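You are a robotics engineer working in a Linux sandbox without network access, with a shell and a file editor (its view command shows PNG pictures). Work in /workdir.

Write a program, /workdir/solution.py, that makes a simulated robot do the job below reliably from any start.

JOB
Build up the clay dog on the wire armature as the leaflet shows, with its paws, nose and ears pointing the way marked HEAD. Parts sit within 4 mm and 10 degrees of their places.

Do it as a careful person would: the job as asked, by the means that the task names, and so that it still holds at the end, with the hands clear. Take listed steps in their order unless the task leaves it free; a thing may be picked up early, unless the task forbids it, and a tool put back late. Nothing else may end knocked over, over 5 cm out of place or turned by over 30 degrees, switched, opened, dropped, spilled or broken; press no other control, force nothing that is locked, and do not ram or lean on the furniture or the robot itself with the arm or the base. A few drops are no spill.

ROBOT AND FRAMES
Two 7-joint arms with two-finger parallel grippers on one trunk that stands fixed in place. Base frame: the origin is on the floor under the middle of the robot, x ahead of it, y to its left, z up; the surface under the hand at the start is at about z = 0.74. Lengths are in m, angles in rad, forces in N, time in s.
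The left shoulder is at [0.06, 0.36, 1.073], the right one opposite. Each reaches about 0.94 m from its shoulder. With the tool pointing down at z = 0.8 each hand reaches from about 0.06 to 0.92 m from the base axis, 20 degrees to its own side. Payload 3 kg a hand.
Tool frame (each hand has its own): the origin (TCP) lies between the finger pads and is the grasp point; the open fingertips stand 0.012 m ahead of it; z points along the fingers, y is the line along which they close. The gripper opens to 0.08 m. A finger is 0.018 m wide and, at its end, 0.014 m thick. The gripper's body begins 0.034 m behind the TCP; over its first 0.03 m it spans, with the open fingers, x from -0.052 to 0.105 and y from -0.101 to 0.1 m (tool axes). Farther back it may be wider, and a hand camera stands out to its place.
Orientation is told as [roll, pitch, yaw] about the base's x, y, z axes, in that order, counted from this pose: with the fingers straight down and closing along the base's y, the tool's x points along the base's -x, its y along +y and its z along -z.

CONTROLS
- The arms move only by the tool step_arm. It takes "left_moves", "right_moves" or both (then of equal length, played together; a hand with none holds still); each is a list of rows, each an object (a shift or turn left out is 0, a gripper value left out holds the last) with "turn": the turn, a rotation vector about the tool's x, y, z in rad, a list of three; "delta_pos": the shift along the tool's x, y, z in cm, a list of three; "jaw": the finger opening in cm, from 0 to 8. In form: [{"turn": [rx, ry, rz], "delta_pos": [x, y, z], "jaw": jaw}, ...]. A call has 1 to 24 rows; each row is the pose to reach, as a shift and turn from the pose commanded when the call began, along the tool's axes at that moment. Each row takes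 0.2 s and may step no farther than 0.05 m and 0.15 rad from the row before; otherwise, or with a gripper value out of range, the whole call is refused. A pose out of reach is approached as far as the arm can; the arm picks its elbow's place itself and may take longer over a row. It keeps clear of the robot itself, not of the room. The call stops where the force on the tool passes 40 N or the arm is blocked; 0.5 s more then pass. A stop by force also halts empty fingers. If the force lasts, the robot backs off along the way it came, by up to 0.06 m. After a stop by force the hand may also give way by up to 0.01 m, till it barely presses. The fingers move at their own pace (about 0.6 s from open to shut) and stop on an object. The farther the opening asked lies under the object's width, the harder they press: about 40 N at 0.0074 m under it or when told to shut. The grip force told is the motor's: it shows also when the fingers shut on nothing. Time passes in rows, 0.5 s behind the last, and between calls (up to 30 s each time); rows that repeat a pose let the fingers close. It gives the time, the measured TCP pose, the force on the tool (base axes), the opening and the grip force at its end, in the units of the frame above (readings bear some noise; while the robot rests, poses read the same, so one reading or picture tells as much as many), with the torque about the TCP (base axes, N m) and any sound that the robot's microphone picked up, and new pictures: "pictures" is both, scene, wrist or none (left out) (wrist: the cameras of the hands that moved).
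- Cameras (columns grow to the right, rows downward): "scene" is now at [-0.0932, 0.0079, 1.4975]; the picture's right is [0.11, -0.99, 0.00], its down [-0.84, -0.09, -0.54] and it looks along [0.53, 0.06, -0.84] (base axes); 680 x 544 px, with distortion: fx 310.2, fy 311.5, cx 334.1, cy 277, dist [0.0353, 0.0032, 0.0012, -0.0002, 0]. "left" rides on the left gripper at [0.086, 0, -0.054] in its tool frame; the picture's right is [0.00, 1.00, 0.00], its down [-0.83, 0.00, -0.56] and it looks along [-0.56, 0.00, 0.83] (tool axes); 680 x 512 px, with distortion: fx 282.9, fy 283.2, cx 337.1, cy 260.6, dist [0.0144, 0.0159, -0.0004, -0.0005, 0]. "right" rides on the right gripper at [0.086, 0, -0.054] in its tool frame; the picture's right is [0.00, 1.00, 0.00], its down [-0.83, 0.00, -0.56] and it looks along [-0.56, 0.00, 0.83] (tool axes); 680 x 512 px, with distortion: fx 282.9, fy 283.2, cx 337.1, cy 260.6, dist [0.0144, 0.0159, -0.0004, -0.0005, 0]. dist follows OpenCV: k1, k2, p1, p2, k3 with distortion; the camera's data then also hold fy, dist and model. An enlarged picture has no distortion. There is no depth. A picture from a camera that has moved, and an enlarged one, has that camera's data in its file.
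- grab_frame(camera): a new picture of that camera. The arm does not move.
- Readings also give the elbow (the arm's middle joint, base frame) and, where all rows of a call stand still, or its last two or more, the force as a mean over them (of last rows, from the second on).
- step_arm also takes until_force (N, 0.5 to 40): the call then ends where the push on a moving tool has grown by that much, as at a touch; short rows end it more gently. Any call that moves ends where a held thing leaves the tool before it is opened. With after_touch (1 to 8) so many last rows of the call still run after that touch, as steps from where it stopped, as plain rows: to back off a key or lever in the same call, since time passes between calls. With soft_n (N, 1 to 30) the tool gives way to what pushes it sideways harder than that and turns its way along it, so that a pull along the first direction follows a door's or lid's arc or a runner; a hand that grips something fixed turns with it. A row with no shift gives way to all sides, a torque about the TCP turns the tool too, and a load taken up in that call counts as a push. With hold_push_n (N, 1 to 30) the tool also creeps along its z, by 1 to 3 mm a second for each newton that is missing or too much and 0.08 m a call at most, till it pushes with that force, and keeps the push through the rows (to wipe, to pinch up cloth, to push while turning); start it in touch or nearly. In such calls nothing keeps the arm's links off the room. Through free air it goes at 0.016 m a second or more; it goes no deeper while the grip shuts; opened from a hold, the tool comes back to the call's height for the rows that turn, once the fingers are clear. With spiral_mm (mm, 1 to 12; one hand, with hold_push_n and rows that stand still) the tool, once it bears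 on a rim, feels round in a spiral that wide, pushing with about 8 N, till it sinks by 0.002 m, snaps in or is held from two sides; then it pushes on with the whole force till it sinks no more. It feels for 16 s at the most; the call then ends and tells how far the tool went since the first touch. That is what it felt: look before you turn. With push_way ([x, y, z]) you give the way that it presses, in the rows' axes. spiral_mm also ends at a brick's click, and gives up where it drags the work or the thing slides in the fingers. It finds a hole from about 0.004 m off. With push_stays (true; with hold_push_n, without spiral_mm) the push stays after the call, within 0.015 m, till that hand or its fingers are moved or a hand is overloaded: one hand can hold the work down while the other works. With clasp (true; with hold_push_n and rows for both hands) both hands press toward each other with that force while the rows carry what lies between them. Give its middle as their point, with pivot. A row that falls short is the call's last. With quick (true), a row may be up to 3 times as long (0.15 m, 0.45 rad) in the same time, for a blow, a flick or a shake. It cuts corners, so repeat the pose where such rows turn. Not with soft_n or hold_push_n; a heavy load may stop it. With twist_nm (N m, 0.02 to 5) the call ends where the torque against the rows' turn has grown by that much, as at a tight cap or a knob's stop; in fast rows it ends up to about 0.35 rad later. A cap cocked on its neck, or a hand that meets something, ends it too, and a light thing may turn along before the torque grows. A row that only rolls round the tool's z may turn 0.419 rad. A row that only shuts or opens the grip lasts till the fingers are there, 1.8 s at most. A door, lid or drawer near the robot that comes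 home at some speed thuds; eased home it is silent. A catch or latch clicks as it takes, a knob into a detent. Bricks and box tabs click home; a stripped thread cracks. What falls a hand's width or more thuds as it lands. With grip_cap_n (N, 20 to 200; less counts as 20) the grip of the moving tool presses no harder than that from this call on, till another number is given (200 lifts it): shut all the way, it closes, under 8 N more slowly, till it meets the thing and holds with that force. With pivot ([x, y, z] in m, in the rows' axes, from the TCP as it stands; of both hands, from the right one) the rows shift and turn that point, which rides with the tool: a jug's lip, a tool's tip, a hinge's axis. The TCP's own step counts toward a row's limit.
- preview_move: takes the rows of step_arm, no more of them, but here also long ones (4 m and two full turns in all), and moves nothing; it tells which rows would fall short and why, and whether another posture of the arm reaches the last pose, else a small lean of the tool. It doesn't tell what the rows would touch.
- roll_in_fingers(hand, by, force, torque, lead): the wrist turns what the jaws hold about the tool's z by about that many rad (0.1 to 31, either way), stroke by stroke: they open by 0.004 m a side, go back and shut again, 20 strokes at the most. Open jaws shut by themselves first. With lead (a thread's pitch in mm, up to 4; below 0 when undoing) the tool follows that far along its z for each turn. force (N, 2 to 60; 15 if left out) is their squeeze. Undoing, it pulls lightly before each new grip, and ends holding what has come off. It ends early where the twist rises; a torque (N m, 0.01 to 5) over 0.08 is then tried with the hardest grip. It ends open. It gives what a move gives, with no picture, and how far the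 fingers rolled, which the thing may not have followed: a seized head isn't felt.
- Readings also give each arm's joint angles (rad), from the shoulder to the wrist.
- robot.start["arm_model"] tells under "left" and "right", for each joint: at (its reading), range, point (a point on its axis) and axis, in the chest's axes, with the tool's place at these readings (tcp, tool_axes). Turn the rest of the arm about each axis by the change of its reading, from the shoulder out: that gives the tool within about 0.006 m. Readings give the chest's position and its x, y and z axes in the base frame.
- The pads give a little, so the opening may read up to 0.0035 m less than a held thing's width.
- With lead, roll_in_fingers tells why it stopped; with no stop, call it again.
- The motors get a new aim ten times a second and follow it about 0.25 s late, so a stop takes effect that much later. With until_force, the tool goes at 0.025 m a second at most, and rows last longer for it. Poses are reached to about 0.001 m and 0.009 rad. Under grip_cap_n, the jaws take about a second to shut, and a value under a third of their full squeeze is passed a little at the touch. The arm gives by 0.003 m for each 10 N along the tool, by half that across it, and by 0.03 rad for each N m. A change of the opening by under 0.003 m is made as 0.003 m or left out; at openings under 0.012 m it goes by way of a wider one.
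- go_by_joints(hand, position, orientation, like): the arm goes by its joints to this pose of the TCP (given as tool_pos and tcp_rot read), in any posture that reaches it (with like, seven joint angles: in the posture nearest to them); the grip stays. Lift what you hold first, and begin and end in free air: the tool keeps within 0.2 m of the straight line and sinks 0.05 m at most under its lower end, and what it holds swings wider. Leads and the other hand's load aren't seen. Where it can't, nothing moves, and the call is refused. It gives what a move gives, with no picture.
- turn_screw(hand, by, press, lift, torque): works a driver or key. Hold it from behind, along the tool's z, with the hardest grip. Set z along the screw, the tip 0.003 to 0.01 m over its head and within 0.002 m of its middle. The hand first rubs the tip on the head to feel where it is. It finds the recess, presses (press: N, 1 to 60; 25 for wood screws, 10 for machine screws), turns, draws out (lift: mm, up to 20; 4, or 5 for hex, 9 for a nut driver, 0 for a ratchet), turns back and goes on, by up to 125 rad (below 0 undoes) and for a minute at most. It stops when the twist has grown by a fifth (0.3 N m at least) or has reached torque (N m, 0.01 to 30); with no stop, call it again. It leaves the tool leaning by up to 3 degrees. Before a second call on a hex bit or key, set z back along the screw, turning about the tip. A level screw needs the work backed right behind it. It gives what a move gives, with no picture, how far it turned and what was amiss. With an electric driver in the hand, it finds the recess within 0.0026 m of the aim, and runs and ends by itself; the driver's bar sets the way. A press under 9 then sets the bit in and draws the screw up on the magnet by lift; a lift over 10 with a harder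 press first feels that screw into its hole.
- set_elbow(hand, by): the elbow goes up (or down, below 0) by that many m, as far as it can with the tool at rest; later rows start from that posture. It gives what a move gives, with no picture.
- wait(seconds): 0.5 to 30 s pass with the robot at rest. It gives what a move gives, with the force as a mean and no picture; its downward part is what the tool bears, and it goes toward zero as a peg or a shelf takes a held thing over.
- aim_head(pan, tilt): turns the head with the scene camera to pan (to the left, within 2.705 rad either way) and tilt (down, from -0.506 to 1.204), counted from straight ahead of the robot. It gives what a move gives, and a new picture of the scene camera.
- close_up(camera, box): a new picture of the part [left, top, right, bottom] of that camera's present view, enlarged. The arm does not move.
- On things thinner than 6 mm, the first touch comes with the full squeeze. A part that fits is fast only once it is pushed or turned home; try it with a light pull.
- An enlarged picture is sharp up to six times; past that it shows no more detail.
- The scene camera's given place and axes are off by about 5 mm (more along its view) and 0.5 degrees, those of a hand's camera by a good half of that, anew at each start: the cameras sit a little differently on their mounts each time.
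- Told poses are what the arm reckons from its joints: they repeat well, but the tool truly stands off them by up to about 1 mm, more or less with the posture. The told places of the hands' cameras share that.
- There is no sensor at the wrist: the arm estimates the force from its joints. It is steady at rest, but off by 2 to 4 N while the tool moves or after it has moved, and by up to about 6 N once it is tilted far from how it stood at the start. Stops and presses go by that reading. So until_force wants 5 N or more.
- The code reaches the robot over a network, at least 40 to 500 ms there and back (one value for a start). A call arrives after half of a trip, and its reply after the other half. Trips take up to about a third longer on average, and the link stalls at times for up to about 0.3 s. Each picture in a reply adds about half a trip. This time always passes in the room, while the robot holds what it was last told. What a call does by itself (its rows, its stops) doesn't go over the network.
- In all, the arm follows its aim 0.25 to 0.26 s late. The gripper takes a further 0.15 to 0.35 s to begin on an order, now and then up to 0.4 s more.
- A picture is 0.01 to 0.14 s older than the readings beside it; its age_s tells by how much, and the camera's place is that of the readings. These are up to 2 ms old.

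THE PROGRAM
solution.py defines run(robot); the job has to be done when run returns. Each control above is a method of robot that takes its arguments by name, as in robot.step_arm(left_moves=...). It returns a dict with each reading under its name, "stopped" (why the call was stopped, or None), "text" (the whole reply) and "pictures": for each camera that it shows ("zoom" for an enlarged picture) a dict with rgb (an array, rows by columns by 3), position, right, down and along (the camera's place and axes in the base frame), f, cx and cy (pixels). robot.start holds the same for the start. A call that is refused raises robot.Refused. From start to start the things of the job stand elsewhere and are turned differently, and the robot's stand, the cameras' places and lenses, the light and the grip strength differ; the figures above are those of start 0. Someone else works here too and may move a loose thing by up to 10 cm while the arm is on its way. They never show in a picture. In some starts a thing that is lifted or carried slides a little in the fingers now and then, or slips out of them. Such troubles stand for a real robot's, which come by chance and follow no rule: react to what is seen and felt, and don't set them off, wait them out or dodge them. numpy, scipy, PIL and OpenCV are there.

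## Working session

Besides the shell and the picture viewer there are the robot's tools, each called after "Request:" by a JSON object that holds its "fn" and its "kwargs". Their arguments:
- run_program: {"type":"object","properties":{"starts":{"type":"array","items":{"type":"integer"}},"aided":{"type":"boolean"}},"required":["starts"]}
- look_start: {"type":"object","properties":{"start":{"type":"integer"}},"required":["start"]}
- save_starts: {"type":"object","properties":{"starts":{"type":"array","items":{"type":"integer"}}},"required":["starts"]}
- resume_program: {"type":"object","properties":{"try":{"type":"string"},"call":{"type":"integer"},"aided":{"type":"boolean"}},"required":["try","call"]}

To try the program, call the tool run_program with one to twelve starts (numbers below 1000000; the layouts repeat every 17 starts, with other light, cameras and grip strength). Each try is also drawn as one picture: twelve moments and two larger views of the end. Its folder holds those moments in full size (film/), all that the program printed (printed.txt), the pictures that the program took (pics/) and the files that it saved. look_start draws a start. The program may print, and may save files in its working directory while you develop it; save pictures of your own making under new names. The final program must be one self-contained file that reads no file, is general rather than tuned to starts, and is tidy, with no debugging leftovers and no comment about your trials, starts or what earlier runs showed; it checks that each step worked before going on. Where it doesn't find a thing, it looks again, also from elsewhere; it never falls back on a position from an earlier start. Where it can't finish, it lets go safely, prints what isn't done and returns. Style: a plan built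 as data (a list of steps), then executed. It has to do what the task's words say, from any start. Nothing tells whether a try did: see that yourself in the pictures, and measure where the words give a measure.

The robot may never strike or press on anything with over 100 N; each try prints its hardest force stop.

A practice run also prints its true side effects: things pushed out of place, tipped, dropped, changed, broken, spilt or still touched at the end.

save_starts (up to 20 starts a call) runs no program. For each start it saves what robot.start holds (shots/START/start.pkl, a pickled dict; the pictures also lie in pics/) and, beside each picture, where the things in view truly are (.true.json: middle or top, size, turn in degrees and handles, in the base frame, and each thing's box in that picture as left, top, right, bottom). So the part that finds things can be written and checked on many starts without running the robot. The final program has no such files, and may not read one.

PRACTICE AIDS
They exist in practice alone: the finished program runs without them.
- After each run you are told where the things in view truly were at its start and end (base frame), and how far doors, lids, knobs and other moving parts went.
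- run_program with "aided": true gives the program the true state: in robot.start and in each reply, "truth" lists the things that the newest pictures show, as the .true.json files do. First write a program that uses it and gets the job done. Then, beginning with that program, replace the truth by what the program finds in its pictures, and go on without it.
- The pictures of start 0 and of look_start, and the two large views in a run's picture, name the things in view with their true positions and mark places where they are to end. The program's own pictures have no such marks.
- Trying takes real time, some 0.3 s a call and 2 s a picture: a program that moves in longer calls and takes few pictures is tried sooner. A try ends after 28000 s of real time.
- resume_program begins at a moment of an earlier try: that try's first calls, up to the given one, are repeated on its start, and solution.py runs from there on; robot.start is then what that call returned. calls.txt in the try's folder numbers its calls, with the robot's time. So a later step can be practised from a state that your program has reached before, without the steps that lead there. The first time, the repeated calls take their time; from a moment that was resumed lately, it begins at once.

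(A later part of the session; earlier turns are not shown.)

```bash
cd /workdir; cat src/a_head.py
```

```text
"""Builds the clay dog on its wire armature.

The hand cameras map the table, find the armature and tell each clay part by its outline. For each
step of PLAN a grip is sought that is free both where the part lies and at its seat; if there is
none, the part is first set down in a better way. The other hand's camera then measures how the part
sits in the fingers, the part is lowered onto its wire or peg, and its place is checked in pictures.

Lengths are in metres and angles in radians, unless noted. The armature's frame lies in the middle
of the board's top, with x toward HEAD. A part's frame lies between its holes on its underside, with
the armature's axes once the part is in place.
"""
from collections import namedtuple
from contextlib import contextmanager, suppress
from functools import cached_property, lru_cache
from itertools import product

import cv2
import numpy as np
from scipy import ndimage
from scipy.spatial import ConvexHull, cKDTree
from scipy.spatial.transform import Rotation

# The leaflet. Seats and the top of the wire or peg are in mm in the armature's frame; "on" names the
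# part whose pegs carry this one.
Step = namedtuple("Step", "part seats peg_top on", defaults=[None])
PLAN = [
    Step("front paw", [(55, 14.5, 0), (55, -14.5, 0)], 139),
    Step("hind paw", [(-68, 14.5, 0), (-68, -14.5, 0)], 139),
    Step("upper foreleg", [(55, 14.5, 51.8), (55, -14.5, 51.8)], 139),
    Step("thigh", [(-68, 14.5, 54.1), (-68, -14.5, 54.1)], 139),
    Step("rump", [(-68, 0, 104.2)], 139),
    Step("breast", [(55, 0, 100.5)], 139),
    Step("ribcage", [(2, 0, 94.3)], 124),
    Step("back strip", [(-13.8, 0.5, 152.4)], 160, "ribcage"),
    Step("tail", [(-79.6, 0, 151.8)], 165.5, "rump"),
    Step("neck", [(63, 0, 152.3)], 172, "breast"),
    Step("head", [(74, 0, 196.4)], 212, "neck"),
    Step("ear", [(70.7, 10.5, 225.6), (70.7, -10.5, 225.6)], 234.2, "head"),
]

# The workplace.
TABLE, MAT_TOP, BOARD_TOP, TALLEST = 0.740, 0.752, 0.768, 1.07
AREA = np.array([[0.14, -0.62], [0.98, 0.62]])
BOARD = np.array([[0.125, 0.055, 0], [-0.125, 0.055, 0], [-0.125, -0.055, 0], [0.125, -0.055, 0]])
WIRES = np.array([[0.055, 0.0145, 0], [0.055, -0.0145, 0], [-0.068, 0.0145, 0], [-0.068, -0.0145, 0]])
WIRE_TOP = 0.139
POST = np.array([0.002, 0, 0])
POST_BLOCKS = [(0.004, 0.004, 0, 0.091), (0.013, 0.01, 0.091, 0.094), (0.003, 0.003, 0.094, 0.124)]
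TRAVEL = 1.19                           # height of the tool for long moves and for most pictures
PARK_AT = np.array([0.36, 0.62, TRAVEL])
SHOW_AT = np.array([0.43, 0, 1.17])     # where a held part is shown to the other hand's camera

# The robot. The hand is a set of boxes in the tool frame: low corner, high corner, and the finger
# (-1 or 1) that the box moves with.
SIDE = {"left": 1, "right": -1}
OTHER = {"left": "right", "right": "left"}
HAND = [
    ((-0.009, 0, -0.008), (0.009, 0.015, 0.012), 1),
    ((-0.009, -0.015, -0.008), (0.009, 0, 0.012), -1),
    ((-0.0105, 0.003, -0.034), (0.0105, 0.027, -0.008), 1),
    ((-0.0105, -0.027, -0.034), (0.0105, -0.003, -0.008), -1),
    ((-0.021, -0.102, -0.06), (0.021, 0.102, -0.033), 0),
    ((-0.032, -0.104, -0.125), (0.032, 0.104, -0.06), 0),
    ((-0.052, -0.016, -0.078), (-0.03, 0.016, -0.042), 0),
    ((0.068, -0.014, -0.081), (0.106, 0.014, -0.046), 0),
    ((0.02, -0.006, -0.095), (0.08, 0.006, -0.072), 0),
    ((-0.048, -0.088, -0.16), (0.048, 0.088, -0.1), 0),
]
POINTING_DOWN = np.diag([-1.0, 1.0, -1.0])
CAMERA_AT = np.array([0.0865, 0, -0.054])
CAMERA_AXES = np.array([[0, 1, 0], [-0.8271, 0, -0.5622], [-0.5622, 0, 0.8271]]).T
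FULL_OPEN = 0.08
GRIP_FORCE = 25
UP = np.array([0.0, 0.0, 1.0])


# ---------------------------------------------------------------------------------------- geometry

def pose(rotation=np.eye(3), position=np.zeros(3)):
    rotation, position = np.asarray(rotation), np.asarray(position)
    result = np.zeros(np.broadcast_shapes(rotation.shape[:-2], position.shape[:-1]) + (4, 4))
    result[..., :3, :3], result[..., :3, 3], result[..., 3, 3] = rotation, position, 1
    return result


def inverse(frame):
    back = np.swapaxes(frame[..., :3, :3], -1, -2)
    return pose(back, -(back @ frame[..., :3, 3:])[..., 0])


def apply(frame, points):
    if frame.ndim == 2:
        return points @ frame[:3, :3].T + frame[:3, 3]
    return points @ np.swapaxes(frame[:, :3, :3], 1, 2) + frame[:, None, :3, 3]


def turn(vector):
    return Rotation.from_rotvec(vector).as_matrix()


def turn_z(angle):
    return turn(np.multiply.outer(angle, UP))


def turn_vector(rotation):
    return Rotation.from_matrix(rotation).as_rotvec()


def heading(frame):
    return np.arctan2(frame[1, 0] - frame[0, 1], frame[0, 0] + frame[1, 1])


def raised(frame, height):
    return pose(position=np.multiply.outer(height, UP)) @ frame


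def unit(vectors):
    return vectors / (np.linalg.norm(vectors, axis=-1, keepdims=True) + 1e-15)


def circle(count):
    angles = 2 * np.pi * np.arange(count) / count
    return np.c_[np.cos(angles), np.sin(angles)]


def sphere(count):
    """Directions spread evenly, the first one straight up."""
    heights, angles = np.linspace(1, -1, count), 2.39996 * np.arange(count)
    return np.c_[np.sqrt(1 - heights ** 2)[:, None] * np.c_[np.cos(angles), np.sin(angles)], heights]


def righting(ways):
    """The least rotations that make these directions point up."""
    axes = unit(np.cross(ways, UP) + [1e-9, 0, 0])
    return turn(axes * np.arccos(np.clip(ways[..., 2:], -1, 1)))


def grid(*axes):
    return np.stack(np.meshgrid(*axes, indexing="ij"), -1)


def thinned(points, spacing):
    """Indices of one point in each cube of that size."""
    return np.unique(np.floor(points / spacing).astype(int) @ [1 << 40, 1 << 20, 1], return_index=True)[1]


def facing(azimuth, tilt=0.0):
    """Tool axes with the camera looking toward the azimuth and the fingers tilted that way."""
    return turn_z(azimuth) @ turn([0, -tilt, 0]) @ POINTING_DOWN


def between(start, goal, step, angle=0.13):
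    """Evenly spaced poses on the straight way from start to goal, the goal included."""
    spin, shift = turn_vector(start[:3, :3].T @ goal[:3, :3]), goal[:3, 3] - start[:3, 3]
    count = int(max(np.linalg.norm(shift) / step, np.linalg.norm(spin) / angle)) + 1
    shares = np.arange(1, count + 1)[:, None] / count
    return pose(start[:3, :3] @ turn(shares * spin), start[:3, 3] + shares * shift)


def hand_boxes(opening):
    return np.array([[low, high] + np.array([0, side * opening / 2, 0]) for low, high, side in HAND])


def hidden(points, eye, tool, opening, margin=0.0015):
    """Which of the points a hand hides from the eye."""
    boxes, local = hand_boxes(opening), apply(inverse(tool), points)
    way = apply(inverse(tool), eye) - local + 1e-12
    first, second = (boxes[:, None, 0] - margin - local) / way, (boxes[:, None, 1] + margin - local) / way
    enter, leave = np.minimum(first, second).max(2), np.maximum(first, second).min(2)
    return ((enter < leave) & (leave > 0) & (enter < 1)).any(0)


class Arm:
    """The kinematics of one arm, for many postures at once."""

    REST = np.array([0, 0, 0, 2.2, 0, 1.0, -0.8])
    WEIGHT = np.array([0.3, 0.1, 1, 0.05, 1, 0.3, 0.1])

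    def __init__(self, start, hand):
        model, self.side = start["arm_model"][hand], SIDE[hand]
        chest = pose(np.transpose(start["chest axes"]), start["chest position"])
        self.zero, (self.low, self.high) = np.array(model["at"]), np.transpose(model["range"])
        self.points = apply(chest, np.array(model["point"]))
        self.axes = unit(np.array(model["axis"]) @ chest[:3, :3].T)
        self.cross = np.cross(np.eye(3), self.axes[:, None])
        self.tool = chest @ pose(turn(turn_vector(np.transpose(model["tool_axes"]))), model["tcp"])

    def forward(self, joints):
        """The tool's poses, and a point on each joint's axis with that axis."""
        angles = (joints - self.zero)[..., None, None]
        turns = np.eye(3) + np.sin(angles) * self.cross + (1 - np.cos(angles)) * (self.cross @ self.cross)
        rotation, shift, points, axes = np.eye(3)[None], np.zeros((len(joints), 3)), [], []
        for joint in range(7):
            points.append(rotation @ self.points[joint] + shift)
            rotation = rotation @ turns[:, joint]
            axes.append(rotation @ self.axes[joint])
            shift = points[-1] - rotation @ self.points[joint]
        return pose(rotation, shift) @ self.tool, np.stack(points, 1), np.stack(axes, 1)

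    def strain(self, joints):
        """How awkward postures are (far from rest, near a limit, wrist straight), and the gradient."""
        over = np.maximum(joints - self.high + 0.45, 0) - np.maximum(self.low + 0.45 - joints, 0)
        over[:, 5] -= np.maximum(0.5 - joints[:, 5], 0)
        away = joints - self.REST
        return (self.WEIGHT * away ** 2 + 20 * over ** 2).sum(1), self.WEIGHT * away + 20 * over

    def solve(self, goals, joints, rounds=50, ease=0.25):
        """Postures that reach the goals, sought from the given ones, and their strain (inf: not reached)."""
        for left in range(rounds, 0, -1):
            tool, points, axes = self.forward(joints)
            spin = turn_vector(goals[:, :3, :3] @ np.swapaxes(tool[:, :3, :3], 1, 2))
            error = np.hstack([goals[:, :3, 3] - tool[:, :3, 3], 0.3 * spin])[..., None]
            rates = np.concatenate([np.cross(axes, tool[:, None, :3, 3] - points), 0.3 * axes], 2)
            jacobian = np.swapaxes(rates, 1, 2)
            wish = -np.clip(self.strain(joints)[1] * ease * (left > 8), -0.15, 0.15)[..., None]
            rest = np.linalg.solve(jacobian @ rates + 2e-4 * np.eye(6), error - jacobian @ wish)
            change = (wish + rates @ rest)[..., 0]
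            change *= np.minimum(1, 0.4 / (np.abs(change).max(1, keepdims=True) + 1e-9))
            joints = np.clip(joints + change, self.low + 0.06, self.high - 0.06)
        return joints, np.where(np.linalg.norm(error, axis=(1, 2)) < 1e-3, self.strain(joints)[0], np.inf)

    def best(self, goals):
        """The easiest posture for each goal, and its strain."""
        seeds = self.REST + np.outer([-1.8, 0, 1.8], np.eye(7)[6])
        joints, strain = self.solve(np.repeat(goals, 3, 0), np.tile(seeds, (len(goals), 1)))
        pick = 3 * np.arange(len(goals)) + strain.reshape(-1, 3).argmin(1)
        return joints[pick], strain[pick]

    def balls(self, joints):
        """Centres and radii of balls that enclose the wrist and the forearm, which bulges inward."""
        tool, points, axes = self.forward(joints)
        wrist, flange, up = points[:, 5], points[:, 6], -tool[:, :3, 2]
        back, inward = self.side * axes[:, 4], -self.side * axes[:, 5]
        centres = [flange + 0.05 * up, flange + 0.12 * up, wrist, wrist + 0.075 * inward,
                   wrist + 0.08 * (back + inward), wrist + 0.16 * back + 0.05 * inward, wrist + 0.24 * back,
                   wrist + 0.32 * back]
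        return np.stack(centres, 1), np.array([0.06, 0.06, 0.07, 0.075, 0.07, 0.08, 0.085, 0.085])

    @cached_property
    def parked(self):
        return self.best(pose(facing(0), [PARK_AT * [1, self.side, 1]]))[0][0]

    def cramped(self, joints):
        """Whether postures bring the hand or the forearm near a pedestal or near the other, parked arm."""
        def with_hand(postures):
            (centres, radii), tool = self.balls(postures), self.forward(postures)[0]
            hand = apply(tool, np.array([[0, -0.05, -0.08], [0, 0.05, -0.08], [0.06, 0, -0.06], [0, 0, -0.02]]))
            return np.hstack([centres, hand]), np.r_[radii, [0.07] * 4]
        (centres, radii), (parked, sizes) = with_hand(joints), with_hand(self.parked[None])
        pedestal = self.points[0] + np.outer([-0.24, -0.12, 0], UP)
        others = np.vstack([pedestal, np.vstack([pedestal, parked[0]]) * [1, -1, 1]])
        sizes = np.r_[[0.085] * 3, [0.12] * 3, sizes + 0.02]
        return (np.linalg.norm(centres[:, :, None] - others, axis=3) < radii[:, None] + sizes).any((1, 2))

    def above(self, goals):
        """Poses at travel height over the goals, drawn in or out to where the arm reaches well."""
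        tops = raised(goals, TRAVEL - goals[:, 2, 3])
        out = tops[:, :2, 3] - 0.2 * tops[:, :2, 2] - self.points[0, :2]
        radius = np.linalg.norm(out, axis=1, keepdims=True)
        tops[:, :2, 3] += out * (np.clip(radius, 0.36, 0.64) / radius - 1)
        return tops
```

```bash
cd /workdir; cat src/c_shape.py src/d_picture.py src/e_armature.py
```

```text
# ------------------------------------------------------------------------------------------ shapes

# The parts, each a stack of convex slices along an axis, with pegs (x, y, bottom, top, radius in mm,
# and sides). A row holds a slice's level and how far it reaches in 24 directions, in 0.1 mm.
MODELS = {}


def loft(levels, reach, axis="z"):
    """The corners of each slice, and the normals of the faces below, between and above the slices."""
    count = reach.shape[1]
    ways = circle(count)
    lines = np.linalg.inv(np.stack([ways, np.roll(ways, -1, 0)], 1))
    flat = (lines @ np.stack([reach, np.roll(reach, -1, 1)], -1)[..., None])[..., 0]
    corners = np.dstack([flat, np.tile(levels[:, None], count)])
    slopes = -np.diff(reach, axis=0) / np.diff(levels)[:, None]
    walls = unit(np.dstack([np.tile(ways, (len(slopes), 1, 1)), slopes]))
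    normals = np.concatenate([np.tile(-UP, (1, count, 1)), walls, np.tile(UP, (1, count, 1))])
    order = [2, 0, 1] if axis == "x" else [0, 1, 2]
    return corners[..., order], normals[..., order]


class Shape:
    """The mesh of a part, with points on its skin and its centre of mass."""

    def __init__(self, name):
        axis, pegs, table = MODELS[name]
        rows = np.array(table.split(), float).reshape(-1, 25) / 1e4
        lofts = [loft(rows[:, 0], rows[:, 1:], axis)]
        for x, y, bottom, top, radius, sides in pegs:
            reach = np.tile(radius + circle(sides) @ [x, y], (2, 1))
            lofts.append(loft(np.array([bottom, top]) / 1e3, reach / 1e3))
        self.name, self.bands = name, []
        edges, faces, quads, quad_normals, first = [], [], [], [], 0
        for corners, normals in lofts:
            index = first + np.arange(corners.size // 3).reshape(corners.shape[:2])
            first += index.size
            self.bands += [index[level:level + 2].ravel() for level in range(len(index) - 1)]
            edges += [np.dstack([index[:-1], index[1:]]), np.dstack([np.roll(index, 1, 1), index])]
            faces += [np.dstack([normals[1:-1], np.roll(normals[1:-1], -1, 1)]),
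                      np.dstack([normals[:-1], normals[1:]])]
            rings = np.pad(corners, ((1, 1), (0, 0), (0, 0)), "edge")
            rings[[0, -1]] = rings[[0, -1]].mean(1, keepdims=True)
            before = np.roll(rings, 1, 1)
            quads.append(np.stack([before[:-1], rings[:-1], rings[1:], before[1:]], 2).reshape(-1, 4, 3))
            quad_normals.append(normals.reshape(-1, 3))
        self.vertices = np.vstack([corners.reshape(-1, 3) for corners, _ in lofts])
        self.edges = np.vstack([pairs.reshape(-1, 2) for pairs in edges])
        self.faces = np.vstack([pairs.reshape(-1, 2, 3) for pairs in faces])
        quads = np.vstack(quads)
        u, v = grid(np.linspace(0, 1, 40), np.linspace(0, 1, 16)).reshape(-1, 2).T
        skin = (np.c_[(1 - u) * (1 - v), u * (1 - v), u * v, (1 - u) * v] @ quads).reshape(-1, 3)
        kept = thinned(skin, 0.0015)
        self.skin, self.normals = skin[kept], np.vstack(quad_normals)[kept // len(u)]
        triangles = np.vstack([quads[:, :3], quads[:, [0, 2, 3]]])
        volumes = np.linalg.det(triangles) / 6
        self.volume, self.centre = volumes.sum(), volumes @ triangles.sum(1) / 4 / volumes.sum()
        self.radius = np.linalg.norm(self.vertices - self.centre, axis=1).max()
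        self.hull = self.vertices[ConvexHull(self.vertices).vertices] - self.centre
        ways = grid(*[np.arange(-15, 16, dtype=np.float32)] * 3)
        self.tips = self.hull[np.stack([(sheet @ self.hull.T).argmax(-1) for sheet in ways])]

    def farthest(self, ways):
        """The points that lie farthest out in these directions, counted from the centre."""
        index = (15 * ways + 15.5).astype(np.int8)
        return self.tips[index[..., 0], index[..., 1], index[..., 2]]

    @cached_property
    def rests(self):
        """The rotations in which the part rests on a table, each with the tilt that makes it fall."""
        ups = np.vstack([-ConvexHull(self.hull).equations[:, :3], sphere(1500)])
        heights = -(ups @ self.hull.T).min(1)
        lower = [(ups[heights < height - 1e-5] @ up).max(initial=0) for up, height in zip(ups, heights)]
        firmness = np.arccos(np.minimum(lower, 1)) / 2
        firm = np.flatnonzero(firmness > 0.11)
        return [(righting(ups[index]), firmness[index]) for index in firm[thinned(ups[firm] + 0.1, 0.2)]]

    def resting(self, rotation, spot):
        """The pose with that rotation in which the part lies on the spot."""
        return pose(rotation, spot - (self.hull @ rotation[2]).min() * UP - rotation @ self.centre)

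    def outline(self, picture, frame, spacing=0.0012):
        """Points along the outline in a picture: their places, their pixels and the outward normals."""
        sight = apply(inverse(frame), picture.eye) - self.vertices[self.edges[:, 0]]
        sides = (self.faces @ sight[..., None])[..., 0]
        rim = np.flatnonzero(sides.prod(1) < 0)
        corners, depth = picture.project(apply(frame, self.vertices))
        scale = picture.focal / depth.mean()
        runs = corners[self.edges[rim, 1]] - corners[self.edges[rim, 0]]
        lengths = np.r_[0, np.cumsum(np.linalg.norm(runs, axis=1))] / scale
        spots = np.arange(spacing / 2, lengths[-1], spacing)
        which, share = np.divmod(np.interp(spots, lengths, np.arange(len(lengths))), 1)
        edge, runs = rim[which.astype(int)], unit(runs[which.astype(int)])
        start, end = self.vertices[self.edges[edge].T]
        points = apply(frame, start + share[:, None] * (end - start))
        pixels, normals = picture.project(points)[0], runs[:, ::-1] * [1, -1]
        outward = unit((np.abs(sides[edge, ::-1, None]) * self.faces[edge]).sum(1)) @ frame[:3, :3].T
        normals *= np.sign(((picture.project(points + 1e-4 * outward)[0] - pixels) * normals).sum(1))[:, None]
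        zoom = 1 / (0.00025 * scale)
        origin = corners.min(0) - 6 / zoom
        canvas = np.zeros(((corners.max(0) - origin) * zoom + 7).astype(int)[::-1], np.uint8)
        self.draw(canvas, (corners - origin) * zoom)
        column, row = np.round((pixels - origin) * zoom + 2 * normals).astype(int).T
        outer = canvas[row, column] == 0
        return points[outer], pixels[outer], normals[outer]

    def draw(self, canvas, corners):
        corners = np.round(np.clip(corners, -1e4, 1e4) * 16).astype(np.int32)
        for band in self.bands:
            cv2.fillConvexPoly(canvas, cv2.convexHull(corners[band]), 1, shift=4)


class Part:
    """A clay part and where it is."""

    def __init__(self, shape, frame, match=1.0):
        self.shape, self.frame, self.match = shape, frame, match
        self.centre, self.skin = apply(frame, shape.centre), apply(frame, shape.skin)


# ---------------------------------------------------------------------------------------- pictures

class Camera:
    """A hand camera: its lens, the error of its mount and the colour in which it shows the table."""

    def __init__(self, shot):
        self.focal, self.centre = shot["f"], np.array([shot["cx"], shot["cy"]])
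        self.size = np.array(shot["rgb"].shape[1::-1])
        self.mount = np.zeros(6)
        self.table_colour = self.redness = None

    def box(self, target, radius, fingers):
        """The part of the view around a ball that is given in the tool frame."""
        local = (target - CAMERA_AT) @ CAMERA_AXES
        middle = self.centre + self.focal * local[:2] / local[2]
        room = np.array([self.size[0], self.size[1] if fingers else self.centre[1] + 0.24 * self.focal])
        half = np.clip(radius * self.focal * np.linalg.norm(local) / local[2] ** 2, 43, room[1] / 2)
        span = np.minimum(2 * half * self.size / self.size[1], room)
        corner = np.clip(middle - span / 2, 0, room - span)
        return [int(value) for value in (*corner, *(corner + span))]

    def learn_colour(self, pictures):
        pixels = np.vstack([cv2.blur(picture.rgb, (5, 5))[::8, ::8].reshape(-1, 3) for picture in pictures])
        green = pixels[:, 1] / (pixels[:, 0] + 1.0 * pixels[:, 2] + 5)
        self.table_colour = np.median(pixels[green > np.percentile(green, 75)], 0)
        self.redness = float(self.table_colour[0] / self.table_colour[2])


class Picture:
    """An enlarged picture. "screen" is the pose and opening of a hand that may hide things in it."""

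    def __init__(self, shot, camera, screen=None):
        self.rgb, self.camera, self.screen = shot["rgb"], camera, screen
        axes = np.stack([shot["right"], shot["down"], shot["along"]], 1)
        self.told = pose(turn(turn_vector(axes)), shot["position"])
        self.focal, self.centre = shot["f"], np.array([shot["cx"], shot["cy"]]) - 0.5
        self.size = np.array(self.rgb.shape[1::-1])
        self.holder, self.blind = np.eye(4), np.zeros(self.rgb.shape[:2], bool)
        self.place()

    def place(self, shift=np.zeros(3)):
        mount = self.camera.mount
        self.frame = pose(position=shift) @ self.told @ pose(turn(mount[:3]), mount[3:])
        self.eye, self.shift = self.frame[:3, 3], shift

    @cached_property
    def clay(self):
        """Above zero on clay, brass and wood, below it on all else."""
        red, _, blue = cv2.split(self.rgb.astype(np.float32))
        return cv2.GaussianBlur(red - 1.8 * self.camera.redness * blue, (0, 0), 0.8).round().astype(np.int16)

    @cached_property
    def ground(self):
        """1 on the table, 2 on a mat, else 0."""
        red, green, blue = cv2.split(cv2.blur(self.rgb, (5, 5)) / np.float32(self.camera.table_colour))
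        grey = (red + blue) / (2 * green + 0.01)
        mat = (grey < 1.3) & (blue > 0.93 * red) & (green < 1.7)
        return np.where(grey < 1.12, 1, 2 * mat).astype(np.uint8) * (green > 0.25)

    @cached_property
    def gap(self):
        """The distance in pixels to the rim of what may be clay, below zero within it."""
        mask = ((self.clay > 2) | self.blind).astype(np.uint8)
        outside, inside = (cv2.distanceTransform(side, cv2.DIST_L2, 3) for side in (1 - mask, mask))
        return (outside - inside).clip(-1000, 1000).astype(np.float16)

    def silhouette(self, points):
        """The pixels that a convex thing with these points covers."""
        (pixels, depth), mask = self.project(points), np.zeros(self.blind.shape, np.uint8)
        if (depth > 0.03).sum() > 2:
            cv2.fillConvexPoly(mask, cv2.convexHull(pixels[depth > 0.03].astype(np.int32)), 1)
        return mask > 0

    def project(self, points):
        local = (points - self.eye) @ self.frame[:3, :3]
        depth = np.maximum(local[..., 2], 0.01)
        return self.centre + self.focal * local[..., :2] / depth[..., None], depth

    def shows(self, pixels, border=4):
        return ((pixels > border) & (pixels < self.size - 1 - border)).all(-1)

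    def sample(self, image, pixels):
        pixels = pixels.astype(np.float32)
        return cv2.remap(image, pixels[..., 0], pixels[..., 1], cv2.INTER_LINEAR, None, cv2.BORDER_REPLICATE)

    def nearest(self, image, pixels):
        index = np.clip(pixels + 0.5, 0, self.size - 1).astype(np.int32)
        return image[index[..., 1], index[..., 0]]

    def sight_planes(self, pixels, normals):
        """Normals, in the camera's axes, of the planes of sight through lines in the picture."""
        return unit(np.c_[normals, -(normals * (pixels - self.centre)).sum(1) / self.focal])


# ---------------------------------------------------------------------------------------- armature

def peaks(scores):
    """For each row the place of its top, to a fraction of a column, and its height (0: at an end)."""
    rows, top = np.arange(len(scores)), np.clip(scores.argmax(1), 1, scores.shape[1] - 2)
    before, height, after = scores[rows, top - 1], scores[rows, top], scores[rows, top + 1]
    shift = np.clip(0.5 * (before - after) / np.minimum(before - 2 * height + after, -1e-6), -1, 1)
    return top + shift, height * (height >= np.maximum(before, after))


def share_of_views(pictures, points, test):
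    """For each point the share of the pictures showing it in which test(picture) holds there."""
    passed, shown = np.zeros((2,) + points.shape[:-1])
    for picture in pictures:
        pixels = picture.project(points)[0]
        visible = picture.shows(pixels)
        shown += visible
        passed += visible & picture.nearest(test(picture), pixels)
    return passed / np.maximum(shown, 2)


def find_board(pictures):
    """The rough pose of the board, or None."""
    cells = grid(*map(np.arange, *AREA, [0.004] * 2), [BOARD_TOP])[:, :, 0]
    wood = share_of_views(pictures, cells, lambda picture: picture.clay > 2)
    best, board = 0.45, None
    for angle in np.radians(np.arange(0, 180, 3)):
        beyond = (np.abs(grid(*[np.arange(-42, 43) * 0.004] * 2) @ turn_z(angle)[:2, :2]) - BOARD[0, :2]).max(2)
        inside, around = beyond < 0, (beyond > 0) & (beyond < 0.015)
        score = cv2.filter2D(wood, -1, inside / inside.sum() - 0.5 * around / around.sum())
        if score.max() > best:
            best, board = score.max(), pose(turn_z(angle), cells[np.unravel_index(score.argmax(), score.shape)])
    return board


def armature_lines(picture, frame, reach, with_wires):
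    """Points on the board's far edges and on the wires, with the planes of sight where they are seen."""
    offsets = np.arange(-reach - 0.003, reach + 0.0031, 0.0002)
    eye, found = apply(inverse(frame), picture.eye), [np.zeros((0, 6))]
    lines = [(end, start, False) for start, end in zip(BOARD, np.roll(BOARD, -1, 0))
             if np.cross(end - start, eye - start)[2] > 0]
    lines += [(foot, foot + WIRE_TOP * UP, True) for foot in WIRES if with_wires]
    for start, end, is_wire in lines:
        points = np.linspace(start, end, 36)[1:-1]
        pixels, depth = picture.project(apply(frame, points))
        normals = unit(np.gradient(pixels, axis=0))[:, ::-1] * [1, -1]
        steps = normals * (picture.focal / depth)[:, None]
        spots = pixels[:, None] + offsets[:, None] * steps[:, None]
        usable = picture.shows(spots).all(1)
        if not usable.any():
            continue
        if is_wire:
            light = ndimage.gaussian_filter1d(picture.sample(picture.rgb, spots).max(2) + 0.0, 2.5)
            beside = np.minimum(light[:, :-30], light[:, 30:])
            scores = ndimage.uniform_filter1d((beside - light[:, 15:-15]) / (beside + 10), 11)
            for other, width in [(foot, 0.006) for foot in WIRES if (foot != start).any()] + [(POST, 0.018)]:
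                usable &= np.abs((points - eye) @ unit(np.cross(other - eye, UP))) > width
        else:
            scores = -ndimage.gaussian_filter1d(picture.sample(picture.rgb, spots)[..., 0] / 6, 3, order=1)[:, 15:-15]
        column, strength = peaks(scores)
        seen = pixels + (0.0002 * column - reach)[:, None] * steps
        found.append(np.hstack([points, picture.sight_planes(seen, normals)])[usable & (strength > 0.3)])
    return np.hsplit(np.vstack(found), 2)


def fit_armature(pictures, frame, reaches=(0.012, 0.007, 0.004, 0.002, 0.002)):
    """Fits the armature's pose and the cameras' mounts. Gives the pose and the count of points that agree."""
    cameras = list(dict.fromkeys(picture.camera for picture in pictures))
    state = np.concatenate([np.zeros(3)] + [camera.mount for camera in cameras] + [np.zeros(3)] * len(pictures))
    spread = np.r_[[1] * 3, np.tile(np.repeat([0.005, 0.003], 3), len(cameras)), [0.0005] * 3 * len(pictures)]
    mounts, shifts = state[3:3 + 6 * len(cameras)].reshape(-1, 6), state[3 + 6 * len(cameras):].reshape(-1, 3)
    for reach in reaches:
        lines = [armature_lines(picture, frame, reach, reach < 0.005) for picture in pictures]
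        for softness in (reach / 2, reach / 5, reach / 8):
            hessian, gradient, agreeing = np.diag(spread ** -2.0), state / spread ** 2, 0
            for index, (picture, (points, planes)) in enumerate(zip(pictures, lines)):
                points, normals = apply(frame, points), planes @ picture.frame[:3, :3].T
                local = apply(inverse(picture.frame), points)
                errors, rates = (local * planes).sum(1), np.zeros((len(points), len(state)))
                mount, shift = 3 + 6 * cameras.index(picture.camera), 3 + mounts.size + 3 * index
                rates[:, :3] = np.c_[normals[:, :2], np.cross(points - frame[:3, 3], normals)[:, 2]]
                rates[:, mount:mount + 6] = -np.c_[np.cross(local, planes), planes]
                rates[:, shift:shift + 3] = -normals
                weighted = rates.T / (1 + (errors / softness) ** 2) / 0.0004 ** 2
                hessian, gradient = hessian + weighted @ rates, gradient + weighted @ errors
                agreeing += (np.abs(errors) < 0.0005).sum()
            state -= np.linalg.solve(hessian, gradient)
            frame = pose(turn_z(state[2]) @ frame[:3, :3], frame[:3, 3] + [*state[:2], 0])
            state[:3] = 0
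            for picture, shift in zip(pictures, shifts):
                picture.camera.mount = mounts[cameras.index(picture.camera)].copy()
                picture.place(shift)
    return frame, agreeing


def find_armature(pictures):
    """The armature's pose, or None. The hind wires stand farther from the middle than the front ones."""
    board = find_board(pictures)
    if board is None:
        return None
    board = fit_armature(pictures, board, (0.012, 0.007))[0]
    ways = [board, board @ pose(turn_z(np.pi))]
    wires = [sum((armature_lines(picture, way, 0.003, True)[0][:, 2] > 0).sum() for picture in pictures)
             for way in ways]
    return fit_armature(pictures, ways[int(np.argmax(wires))], (0.004, 0.002, 0.002))[0]
```

```bash
cd /workdir; cat src/e_fit.py src/f_scene.py
```

```text
# ------------------------------------------------------------------------------------ finding parts

def in_sight(picture, points, pixels):
    visible = picture.shows(pixels, 6) & ~picture.nearest(picture.blind, pixels)
    return visible & ~hidden(points, picture.eye, *picture.screen) if picture.screen else visible


def is_there(part, picture):
    """Whether nearly all that should be in sight of a part looks like clay."""
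    points = apply(part.frame, part.shape.skin - 0.002 * part.shape.normals)
    pixels = picture.project(points)[0]
    clay = picture.nearest(picture.clay, pixels[in_sight(picture, points, pixels)])
    return (clay < 0).sum() < 0.15 * len(clay) + 20


def outline_edges(shape, picture, frame, reach, on_clay):
    """The outline points for which an edge is found, the planes of sight through those edges, and
    the counts of points in sight and of points where there is plainly no clay.

    An edge is where the clay's colour ends or, with on_clay, any step in colour."""
    points, pixels, normals = shape.outline(picture, frame)
    visible = in_sight(picture, points, pixels)
    if not visible.any():
        return np.zeros((0, 3)), np.zeros((0, 3)), 0, 0
    points, pixels, normals = points[visible], pixels[visible], normals[visible]
    scale = picture.focal / picture.project(points)[1].mean()
    steps = np.arange(-int(reach * scale) - 6, int(reach * scale) + 7)
    spots, along = pixels[:, None] + steps[:, None] * normals[:, None], normals[:, None, ::-1] * [1.2, -1.2]
    colours = sum(picture.sample(picture.rgb, spots + side * along) / 3 for side in (-1, 0, 1))
    slopes = ndimage.gaussian_filter1d(colours, 1.4, axis=1, order=1)[:, 4:-4]
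    clay = picture.sample(picture.clay, spots)
    drops = slopes @ [-1, 0, 1.2 * picture.camera.redness] * (clay[:, 8:] < 0.3 * clay[:, :-8])
    if on_clay:
        drops = np.maximum(drops, 0.4 * np.linalg.norm(slopes, axis=2))
    column, strength = peaks(drops * (clay[:, :-8] > 2) * np.exp(-(steps[4:-4] / steps[-1]) ** 2))
    edges = pixels + (column + steps[4])[:, None] * normals
    planes = picture.sight_planes(edges, normals) @ picture.frame[:3, :3].T
    empty = picture.nearest(picture.clay, pixels - 0.0012 * scale * normals) < 0
    return points[strength > 1.5], planes[strength > 1.5], len(points), empty.sum()


def fit_part(shape, pictures, frame, reaches=(0.005, 0.003, 0.002, 0.001, 0.001),
             spread=(0.3, 0.3, 0.3, 0.01, 0.01, 0.01), on_clay=False):
    """Fits a part's outline to the pictures. The frame is given in the pictures' holder.

    The state holds the part's turn and shift, a shift of all pictures and one of each picture."""
    spread = np.r_[spread, [0.0007] * 3, [0.0004] * 3 * len(pictures)]
    state, centred = np.zeros(len(spread)), frame @ pose(position=shape.centre)
    back = pose(position=-shape.centre)
    for reach in reaches:
        hessian, gradient, agreeing, count = np.diag(spread ** -2.0), state / spread ** 2, 0, 0
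        for index, picture in enumerate(pictures):
            own = slice(9 + 3 * index, 12 + 3 * index)
            holder = pose(position=-state[6:9] - state[own]) @ picture.holder
            middle = holder @ centred @ pose(turn(state[:3]), state[3:6])
            points, planes, seen, empty = outline_edges(shape, picture, middle @ back, reach, on_clay)
            errors, local = ((points - picture.eye) * planes).sum(1), planes @ middle[:3, :3]
            rates = np.zeros((len(errors), len(state)))
            rates[:, :9] = np.c_[np.cross(apply(inverse(middle), points), local), local, -planes]
            rates[:, own] = -planes
            weighted = rates.T / (1 + (3 * errors / reach) ** 2) / 0.0005 ** 2
            hessian, gradient = hessian + weighted @ rates, gradient + weighted @ errors
            agreeing, count = agreeing + np.exp(-(errors / 0.0006) ** 2).sum() - empty, count + seen
        state -= np.linalg.solve(hessian, gradient)
    return Part(shape, centred @ pose(turn(state[:3]), state[3:6]) @ back, agreeing / max(count, 20))


def best_fit(shape, pictures, frames, **options):
    return max((fit_part(shape, pictures, frame, **options) for frame in frames), key=lambda part: part.match)


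def spun(shape, frame):
    """A pose turned to all sides about the part's own axis, for some parts look much alike from two sides."""
    about = pose(position=shape.centre)
    return frame @ about @ pose(turn_z(np.arange(8) * np.pi / 4)) @ inverse(about)


def rough_fits(shape, pictures, seed, ground):
    """Tries a part in all orientations at a spot. Gives the best few poses, each with its misfit."""
    rotations = (turn_z(np.arange(14) * np.pi / 7)[:, None] @ righting(sphere(56))).reshape(-1, 3, 3)
    centres = np.tile(seed, (len(rotations), 1))
    centres[:, 2] = ground.at(seed) - (shape.farthest(-rotations[:, 2]) * rotations[:, 2]).sum(1)
    ways = np.vstack([circle(12) @ righting(unit(picture.eye - seed))[:2] for picture in pictures])
    for softness, keep in [(0.01, 784), (0.006, 150), (0.004, 60), (0.002, 40), (0.0015, 25), (0.001, 25)]:
        arms = shape.farthest(ways @ rotations) @ np.swapaxes(rotations, 1, 2)
        errors = []
        for picture, points in zip(pictures, np.split(centres[:, None] + arms, len(pictures), 1)):
            pixels, depth = picture.project(points)
            errors.append(picture.nearest(picture.gap, pixels) * depth / picture.focal)
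        errors = np.hstack(errors)
        misfit = (np.minimum(np.abs(errors), 2 * softness) + np.clip(errors, 0, 4 * softness)).mean(1)
        kept = np.argsort(misfit)[:keep]
        rates = np.dstack([np.cross(arms[kept], ways), np.tile(ways, (len(kept), 1, 1))])
        weighted = np.swapaxes(rates, 1, 2) / (1 + (errors[kept, None] / softness) ** 2)
        damping = np.diag([3e-4] * 3 + [1] * 3)
        change = -np.linalg.solve(weighted @ rates + damping, weighted @ errors[kept, :, None])[..., 0]
        rotations, centres = turn(change[:, :3]) @ rotations[kept], centres[kept] + change[:, 3:]
    fits = []
    for rotation, centre, value in zip(rotations, centres, misfit[kept]):
        if all(np.sum(rotation * frame[:3, :3]) < 2.8 for _, _, frame in fits):
            fits.append((value, shape, pose(rotation, centre - rotation @ shape.centre)))
    return fits[:5]


def best_views(pictures, points, count=7):
    """The pictures that show the points best, from directions far apart."""
    middle, chosen = points.mean(0), []
    options = [(picture, unit(picture.eye - middle)) for picture in pictures
               if picture.shows(picture.project(points)[0]).mean() > 0.97
               and picture.nearest(picture.blind, picture.project(points)[0]).mean() < 0.3]
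    while options and len(chosen) < count:
        merits = [picture.focal / picture.project(middle)[1]
                  * min([np.linalg.norm(way - other) for _, other in chosen] + [0.7]) for picture, way in options]
        chosen.append(options.pop(int(np.argmax(merits))))
    return [picture for picture, _ in chosen]


def recognise(lump, pictures, shapes, ground):
    """The part that best explains a lump of cubes, or a piece of it; None if no part does."""
    volume, views, best = len(lump) * 0.003 ** 3, best_views(pictures, lump), None
    shapes = [shape for shape in shapes if shape.volume < 1.1 * volume]
    if len(views) < 2 or not shapes:
        return None
    pieces = [lump[np.linalg.norm(lump - spot, axis=1) < 0.03].mean(0) for spot in lump[thinned(lump, 0.03)]]
    for seeds in ([lump.mean(0)], np.array(pieces)[thinned(np.array(pieces) * [1, 1, 0], 0.015)]):
        fits = [fit for seed in seeds for shape in shapes for fit in rough_fits(shape, views, seed, ground)]
        for misfit, shape, frame in sorted(fits, key=lambda fit: fit[0])[:6]:
            part = fit_part(shape, views, frame)
            if best is None or part.match > best.match:
                best = part
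        if best.match > 0.55:
            break
    return best if best.match > 0.4 else None


def lumps(cubes):
    """Groups of cubes that touch, the largest last."""
    if not len(cubes):
        return []
    index = tuple(np.round((cubes - cubes.min(0)) / 0.003).astype(int).T)
    filled = np.zeros(np.max(index, 1) + 1, bool)
    filled[index] = True
    labels = ndimage.label(filled)[0][index]
    return sorted((cubes[labels == label] for label in np.unique(labels)), key=len)


def apart_from(part, cubes):
    """The cubes that are neither in a part nor close beside, over or under it."""
    return cubes[cKDTree(part.skin[:, :2]).query(cubes[:, :2], distance_upper_bound=0.005)[0] > 0.005]


# ------------------------------------------------------------------------------------------- scene

class Relief:
    """A map of heights in cells of 1 mm."""

    def __init__(self, heights):
        self.heights, self.wider = heights, {}

    @classmethod
    def level(cls, height):
        return cls(np.full(np.round(1000 * (AREA[1] - AREA[0])).astype(int), height, np.float32))

    def cells(self, points):
        index = (1000 * (points[..., :2] - AREA[0]) + 0.5).astype(np.int32)
        return index[..., 0].clip(0, len(self.heights) - 1), index[..., 1].clip(0, self.heights.shape[1] - 1)

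    def at(self, points):
        return self.heights[self.cells(points)]

    def plus(self, *clouds):
        heights = self.heights.copy()
        for points in clouds:
            np.maximum.at(heights, self.cells(points), points[:, 2].astype(np.float32))
        return Relief(heights)

    def fill(self, corners, height):
        cv2.fillConvexPoly(self.heights, cv2.convexHull(np.stack(self.cells(corners)[::-1], 1)), height)

    def widened(self, margin):
        if margin not in self.wider:
            steps = np.arange(-int(1000 * margin), int(1000 * margin) + 1)
            disc = np.linalg.norm(grid(steps, steps), axis=2) <= 1000 * margin
            self.wider[margin] = Relief(cv2.dilate(self.heights, disc.astype(np.uint8)))
        return self.wider[margin]

    def hides(self, target, eye):
        """Whether something stands between the eye and the surroundings of the target."""
        ray = target + np.outer(np.arange(0.045, 0.4, 0.004), unit(eye - target))
        return (self.at(ray) > ray[:, 2]).sum() > 2

    def touches(self, centres, radii):
        """For each set of balls, whether one of them reaches down into the relief."""
        spots = centres[:, :, None] + radii[:, None, None] * sphere(300)[140:]
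        return (self.widened(0.006).at(spots) > spots[..., 2]).any((1, 2))


def armature_blocks(margin=0.0):
    """Points on the bottom and top of each wire and of each piece of the post."""
    blocks = [(foot, 0.0013, 0.0013, 0, WIRE_TOP) for foot in WIRES] + [(POST, *block) for block in POST_BLOCKS]
    return [foot + grid(np.linspace(-1, 1, 20) * (x + margin), np.linspace(-1, 1, 20) * (y + margin),
                        [bottom - margin, top + margin]).reshape(-1, 3) for foot, x, y, bottom, top in blocks]


def prism(corners, top):
    return np.array([[*corner, height] for corner in corners for height in np.linspace(TABLE, top, 9)])


class Scene:
    """What is known of the table: the fixed things, the loose parts and the parts already built in."""

    def __init__(self, pictures, armature, shapes):
        self.armature, self.shapes = armature, shapes
        self.loose, self.built, self.strays, self.screens = [], [], np.zeros((0, 3)), []
        self.ground = Relief.level(TABLE)
        cells = grid(*map(np.arange, *AREA, [0.003] * 2), [TABLE + 0.006])[:, :, 0]

        def patches(test, share):
            labels, count = ndimage.label(ndimage.binary_opening(share_of_views(pictures, cells, test) > share,
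                                                                 np.ones((5, 5))))
            return [cells[labels == label][:, :2].astype(np.float32) for label in range(1, count + 1)]
        self.edge = cv2.convexHull(max(patches(lambda picture: picture.ground > 0, 0.7), key=len))
        for patch in patches(lambda picture: picture.ground == 2, 0.5):
            middle, size, angle = cv2.minAreaRect(patch)
            if min(size) > 0.06 and self.room(middle) > 0:
                corners = cv2.boxPoints((middle, (size[0] + 0.005, size[1] + 0.005), angle))
                self.ground.fill(corners, MAT_TOP)
                self.screens += [prism(side, MAT_TOP) for side in zip(corners, np.roll(corners, 1, 0))]
        self.ground.fill(apply(armature, BOARD), BOARD_TOP)
        for patch in patches(lambda picture: picture.ground == 0, 0.8):
            patch = patch[[self.room(spot) > -0.005 or self.room(spot - [0.2, 0]) > 0 for spot in patch]]
            spots = np.c_[patch, np.full(len(patch), TABLE)]
            if len(patch) > 150 and share_of_views(pictures, spots, lambda picture: picture.clay > 2).mean() < 0.5:
                self.ground.fill(patch, TALLEST)
                self.screens.append(prism(cv2.convexHull(patch)[:, 0], TALLEST))

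    def room(self, spot):
        """How far a spot lies within the table's edge."""
        return cv2.pointPolygonTest(self.edge, (float(spot[0]), float(spot[1])), True)

    def relief(self, without=None):
        """The heights of everything, with one loose part left out."""
        skins = [part.skin for part in self.loose + self.built if part is not without]
        return self.ground.plus(self.strays, apply(self.armature, np.vstack(armature_blocks())), *skins)

    def free_spots(self, place, count=4):
        """Level spots within easy reach where the part from a place could be set down, the roomiest first."""
        heights = place.relief.widened(0.003).heights[::5, ::5]
        cells = np.dstack([AREA[0] + 0.005 * grid(*map(np.arange, heights.shape)), heights])
        level = ndimage.distance_transform_edt(ndimage.morphological_gradient(heights, 3) < 0.001) * 0.005
        clear = ndimage.distance_transform_edt(heights < MAT_TOP + 0.012) * 0.005
        aside = (np.abs(cells[..., :2] - [0.46, 0]) - [0.1, 0.3]).clip(0).sum(2)
        merit = np.minimum(clear, 0.13) - 0.3 * aside - 0.02 * (heights > TABLE + 0.005)
        usable = (level > place.shape.radius + 0.01) & (heights < MAT_TOP + 0.001) & (aside < 0.25)
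        spots = []
        for spot in cells[usable][np.argsort(-merit[usable])]:
            if self.room(spot) > 0.08 and all(np.linalg.norm(spot - other) > 0.12 for other in spots):
                spots.append(spot)
                if len(spots) == count:
                    break
        return spots

    def mark_blind(self, picture, target=None):
        """Marks in a picture what the fixed things and the dog may hide, of all or of a target."""
        blocks = [apply(self.armature, block) for block in armature_blocks(0.002)]
        for points in self.screens + blocks + [part.skin for part in self.built]:
            if target is None or (points.mean(0) - target)[:2] @ unit((picture.eye - target)[:2]) > 0.008:
                picture.blind |= picture.silhouette(points)
        picture.blind &= picture.ground != 1

    def carve(self, pictures, low, high):
        """The small cubes off the board, between two corners, that look like clay in all the pictures."""
        cells = grid(*map(np.arange, low, high, [0.003] * 2), [0]).reshape(-1, 3)
        cells[:, 2] = self.ground.widened(0.003).at(cells)
        cells = cells[cells[:, 2] < BOARD_TOP - 0.001].astype(np.float32)
        found = []
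        for height in np.arange(TABLE + 0.003, TABLE + 0.095, 0.003):
            cubes = cells[cells[:, 2] < height - 0.002] * [1, 1, 0] + height * UP
            free, clay = np.zeros((2, len(cubes)), int)
            for picture in pictures:
                pixels, depth = picture.project(cubes)
                shown = picture.shows(pixels)
                free += shown & (picture.nearest(picture.gap, pixels) * depth > 0.001 * picture.focal)
                clay += shown & (picture.nearest(picture.clay, pixels) > 2)
                cubes, free, clay = cubes[free < 2], free[free < 2], clay[free < 2]
            found.append(cubes[clay >= 3 + 5 * free])
        return np.vstack(found)

    def unexplained(self, pictures, cubes):
        """The cubes that look like clay where neither a known part nor the board or the table's rim shows."""
        cubes = cubes[[self.room(cube) > 0.008 for cube in cubes]]
        board, votes = prism(apply(self.armature, BOARD)[:, :2], BOARD_TOP), np.zeros(len(cubes))
        for picture in pictures:
            known = (picture.blind | picture.silhouette(board)).astype(np.uint8)
            for part in self.loose:
                part.shape.draw(known, picture.project(apply(part.frame, part.shape.vertices))[0])
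            pixels, depth = picture.project(cubes)
            apart = picture.nearest(cv2.distanceTransform(1 - known, cv2.DIST_L2, 3), pixels) * depth / picture.focal
            votes += picture.shows(pixels) & (picture.nearest(picture.clay, pixels) > 2) & (apart > 0.002)
        return cubes[votes >= 2]

    def survey(self, pictures, low, high):
        """Finds anew the loose parts between two corners, and the pins and whatever else is there."""
        def within(points):
            return ((points[..., :2] > low) & (points[..., :2] < high)).all(-1)
        for picture in pictures:
            self.mark_blind(picture)
        cubes = self.carve(pictures, low - 0.03, high + 0.03)
        self.loose = [part for part in self.loose if not within(part.centre)]
        for part in self.loose:
            cubes = apart_from(part, cubes)
        pending, rest = lumps(cubes), np.zeros((0, 3))
        while pending:
            lump = pending.pop()
            part = recognise(lump, pictures, self.shapes.values(), self.ground) if within(lump).any() else None
            if part is None or len(apart_from(part, lump)) > 0.95 * len(lump):
                rest = np.vstack([rest, lump[within(lump)]])
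            else:
                self.loose.append(part)
                pending += lumps(apart_from(part, lump))
        self.strays = np.vstack([self.strays[~within(self.strays)], self.unexplained(pictures, rest) + 0.001 * UP])
```

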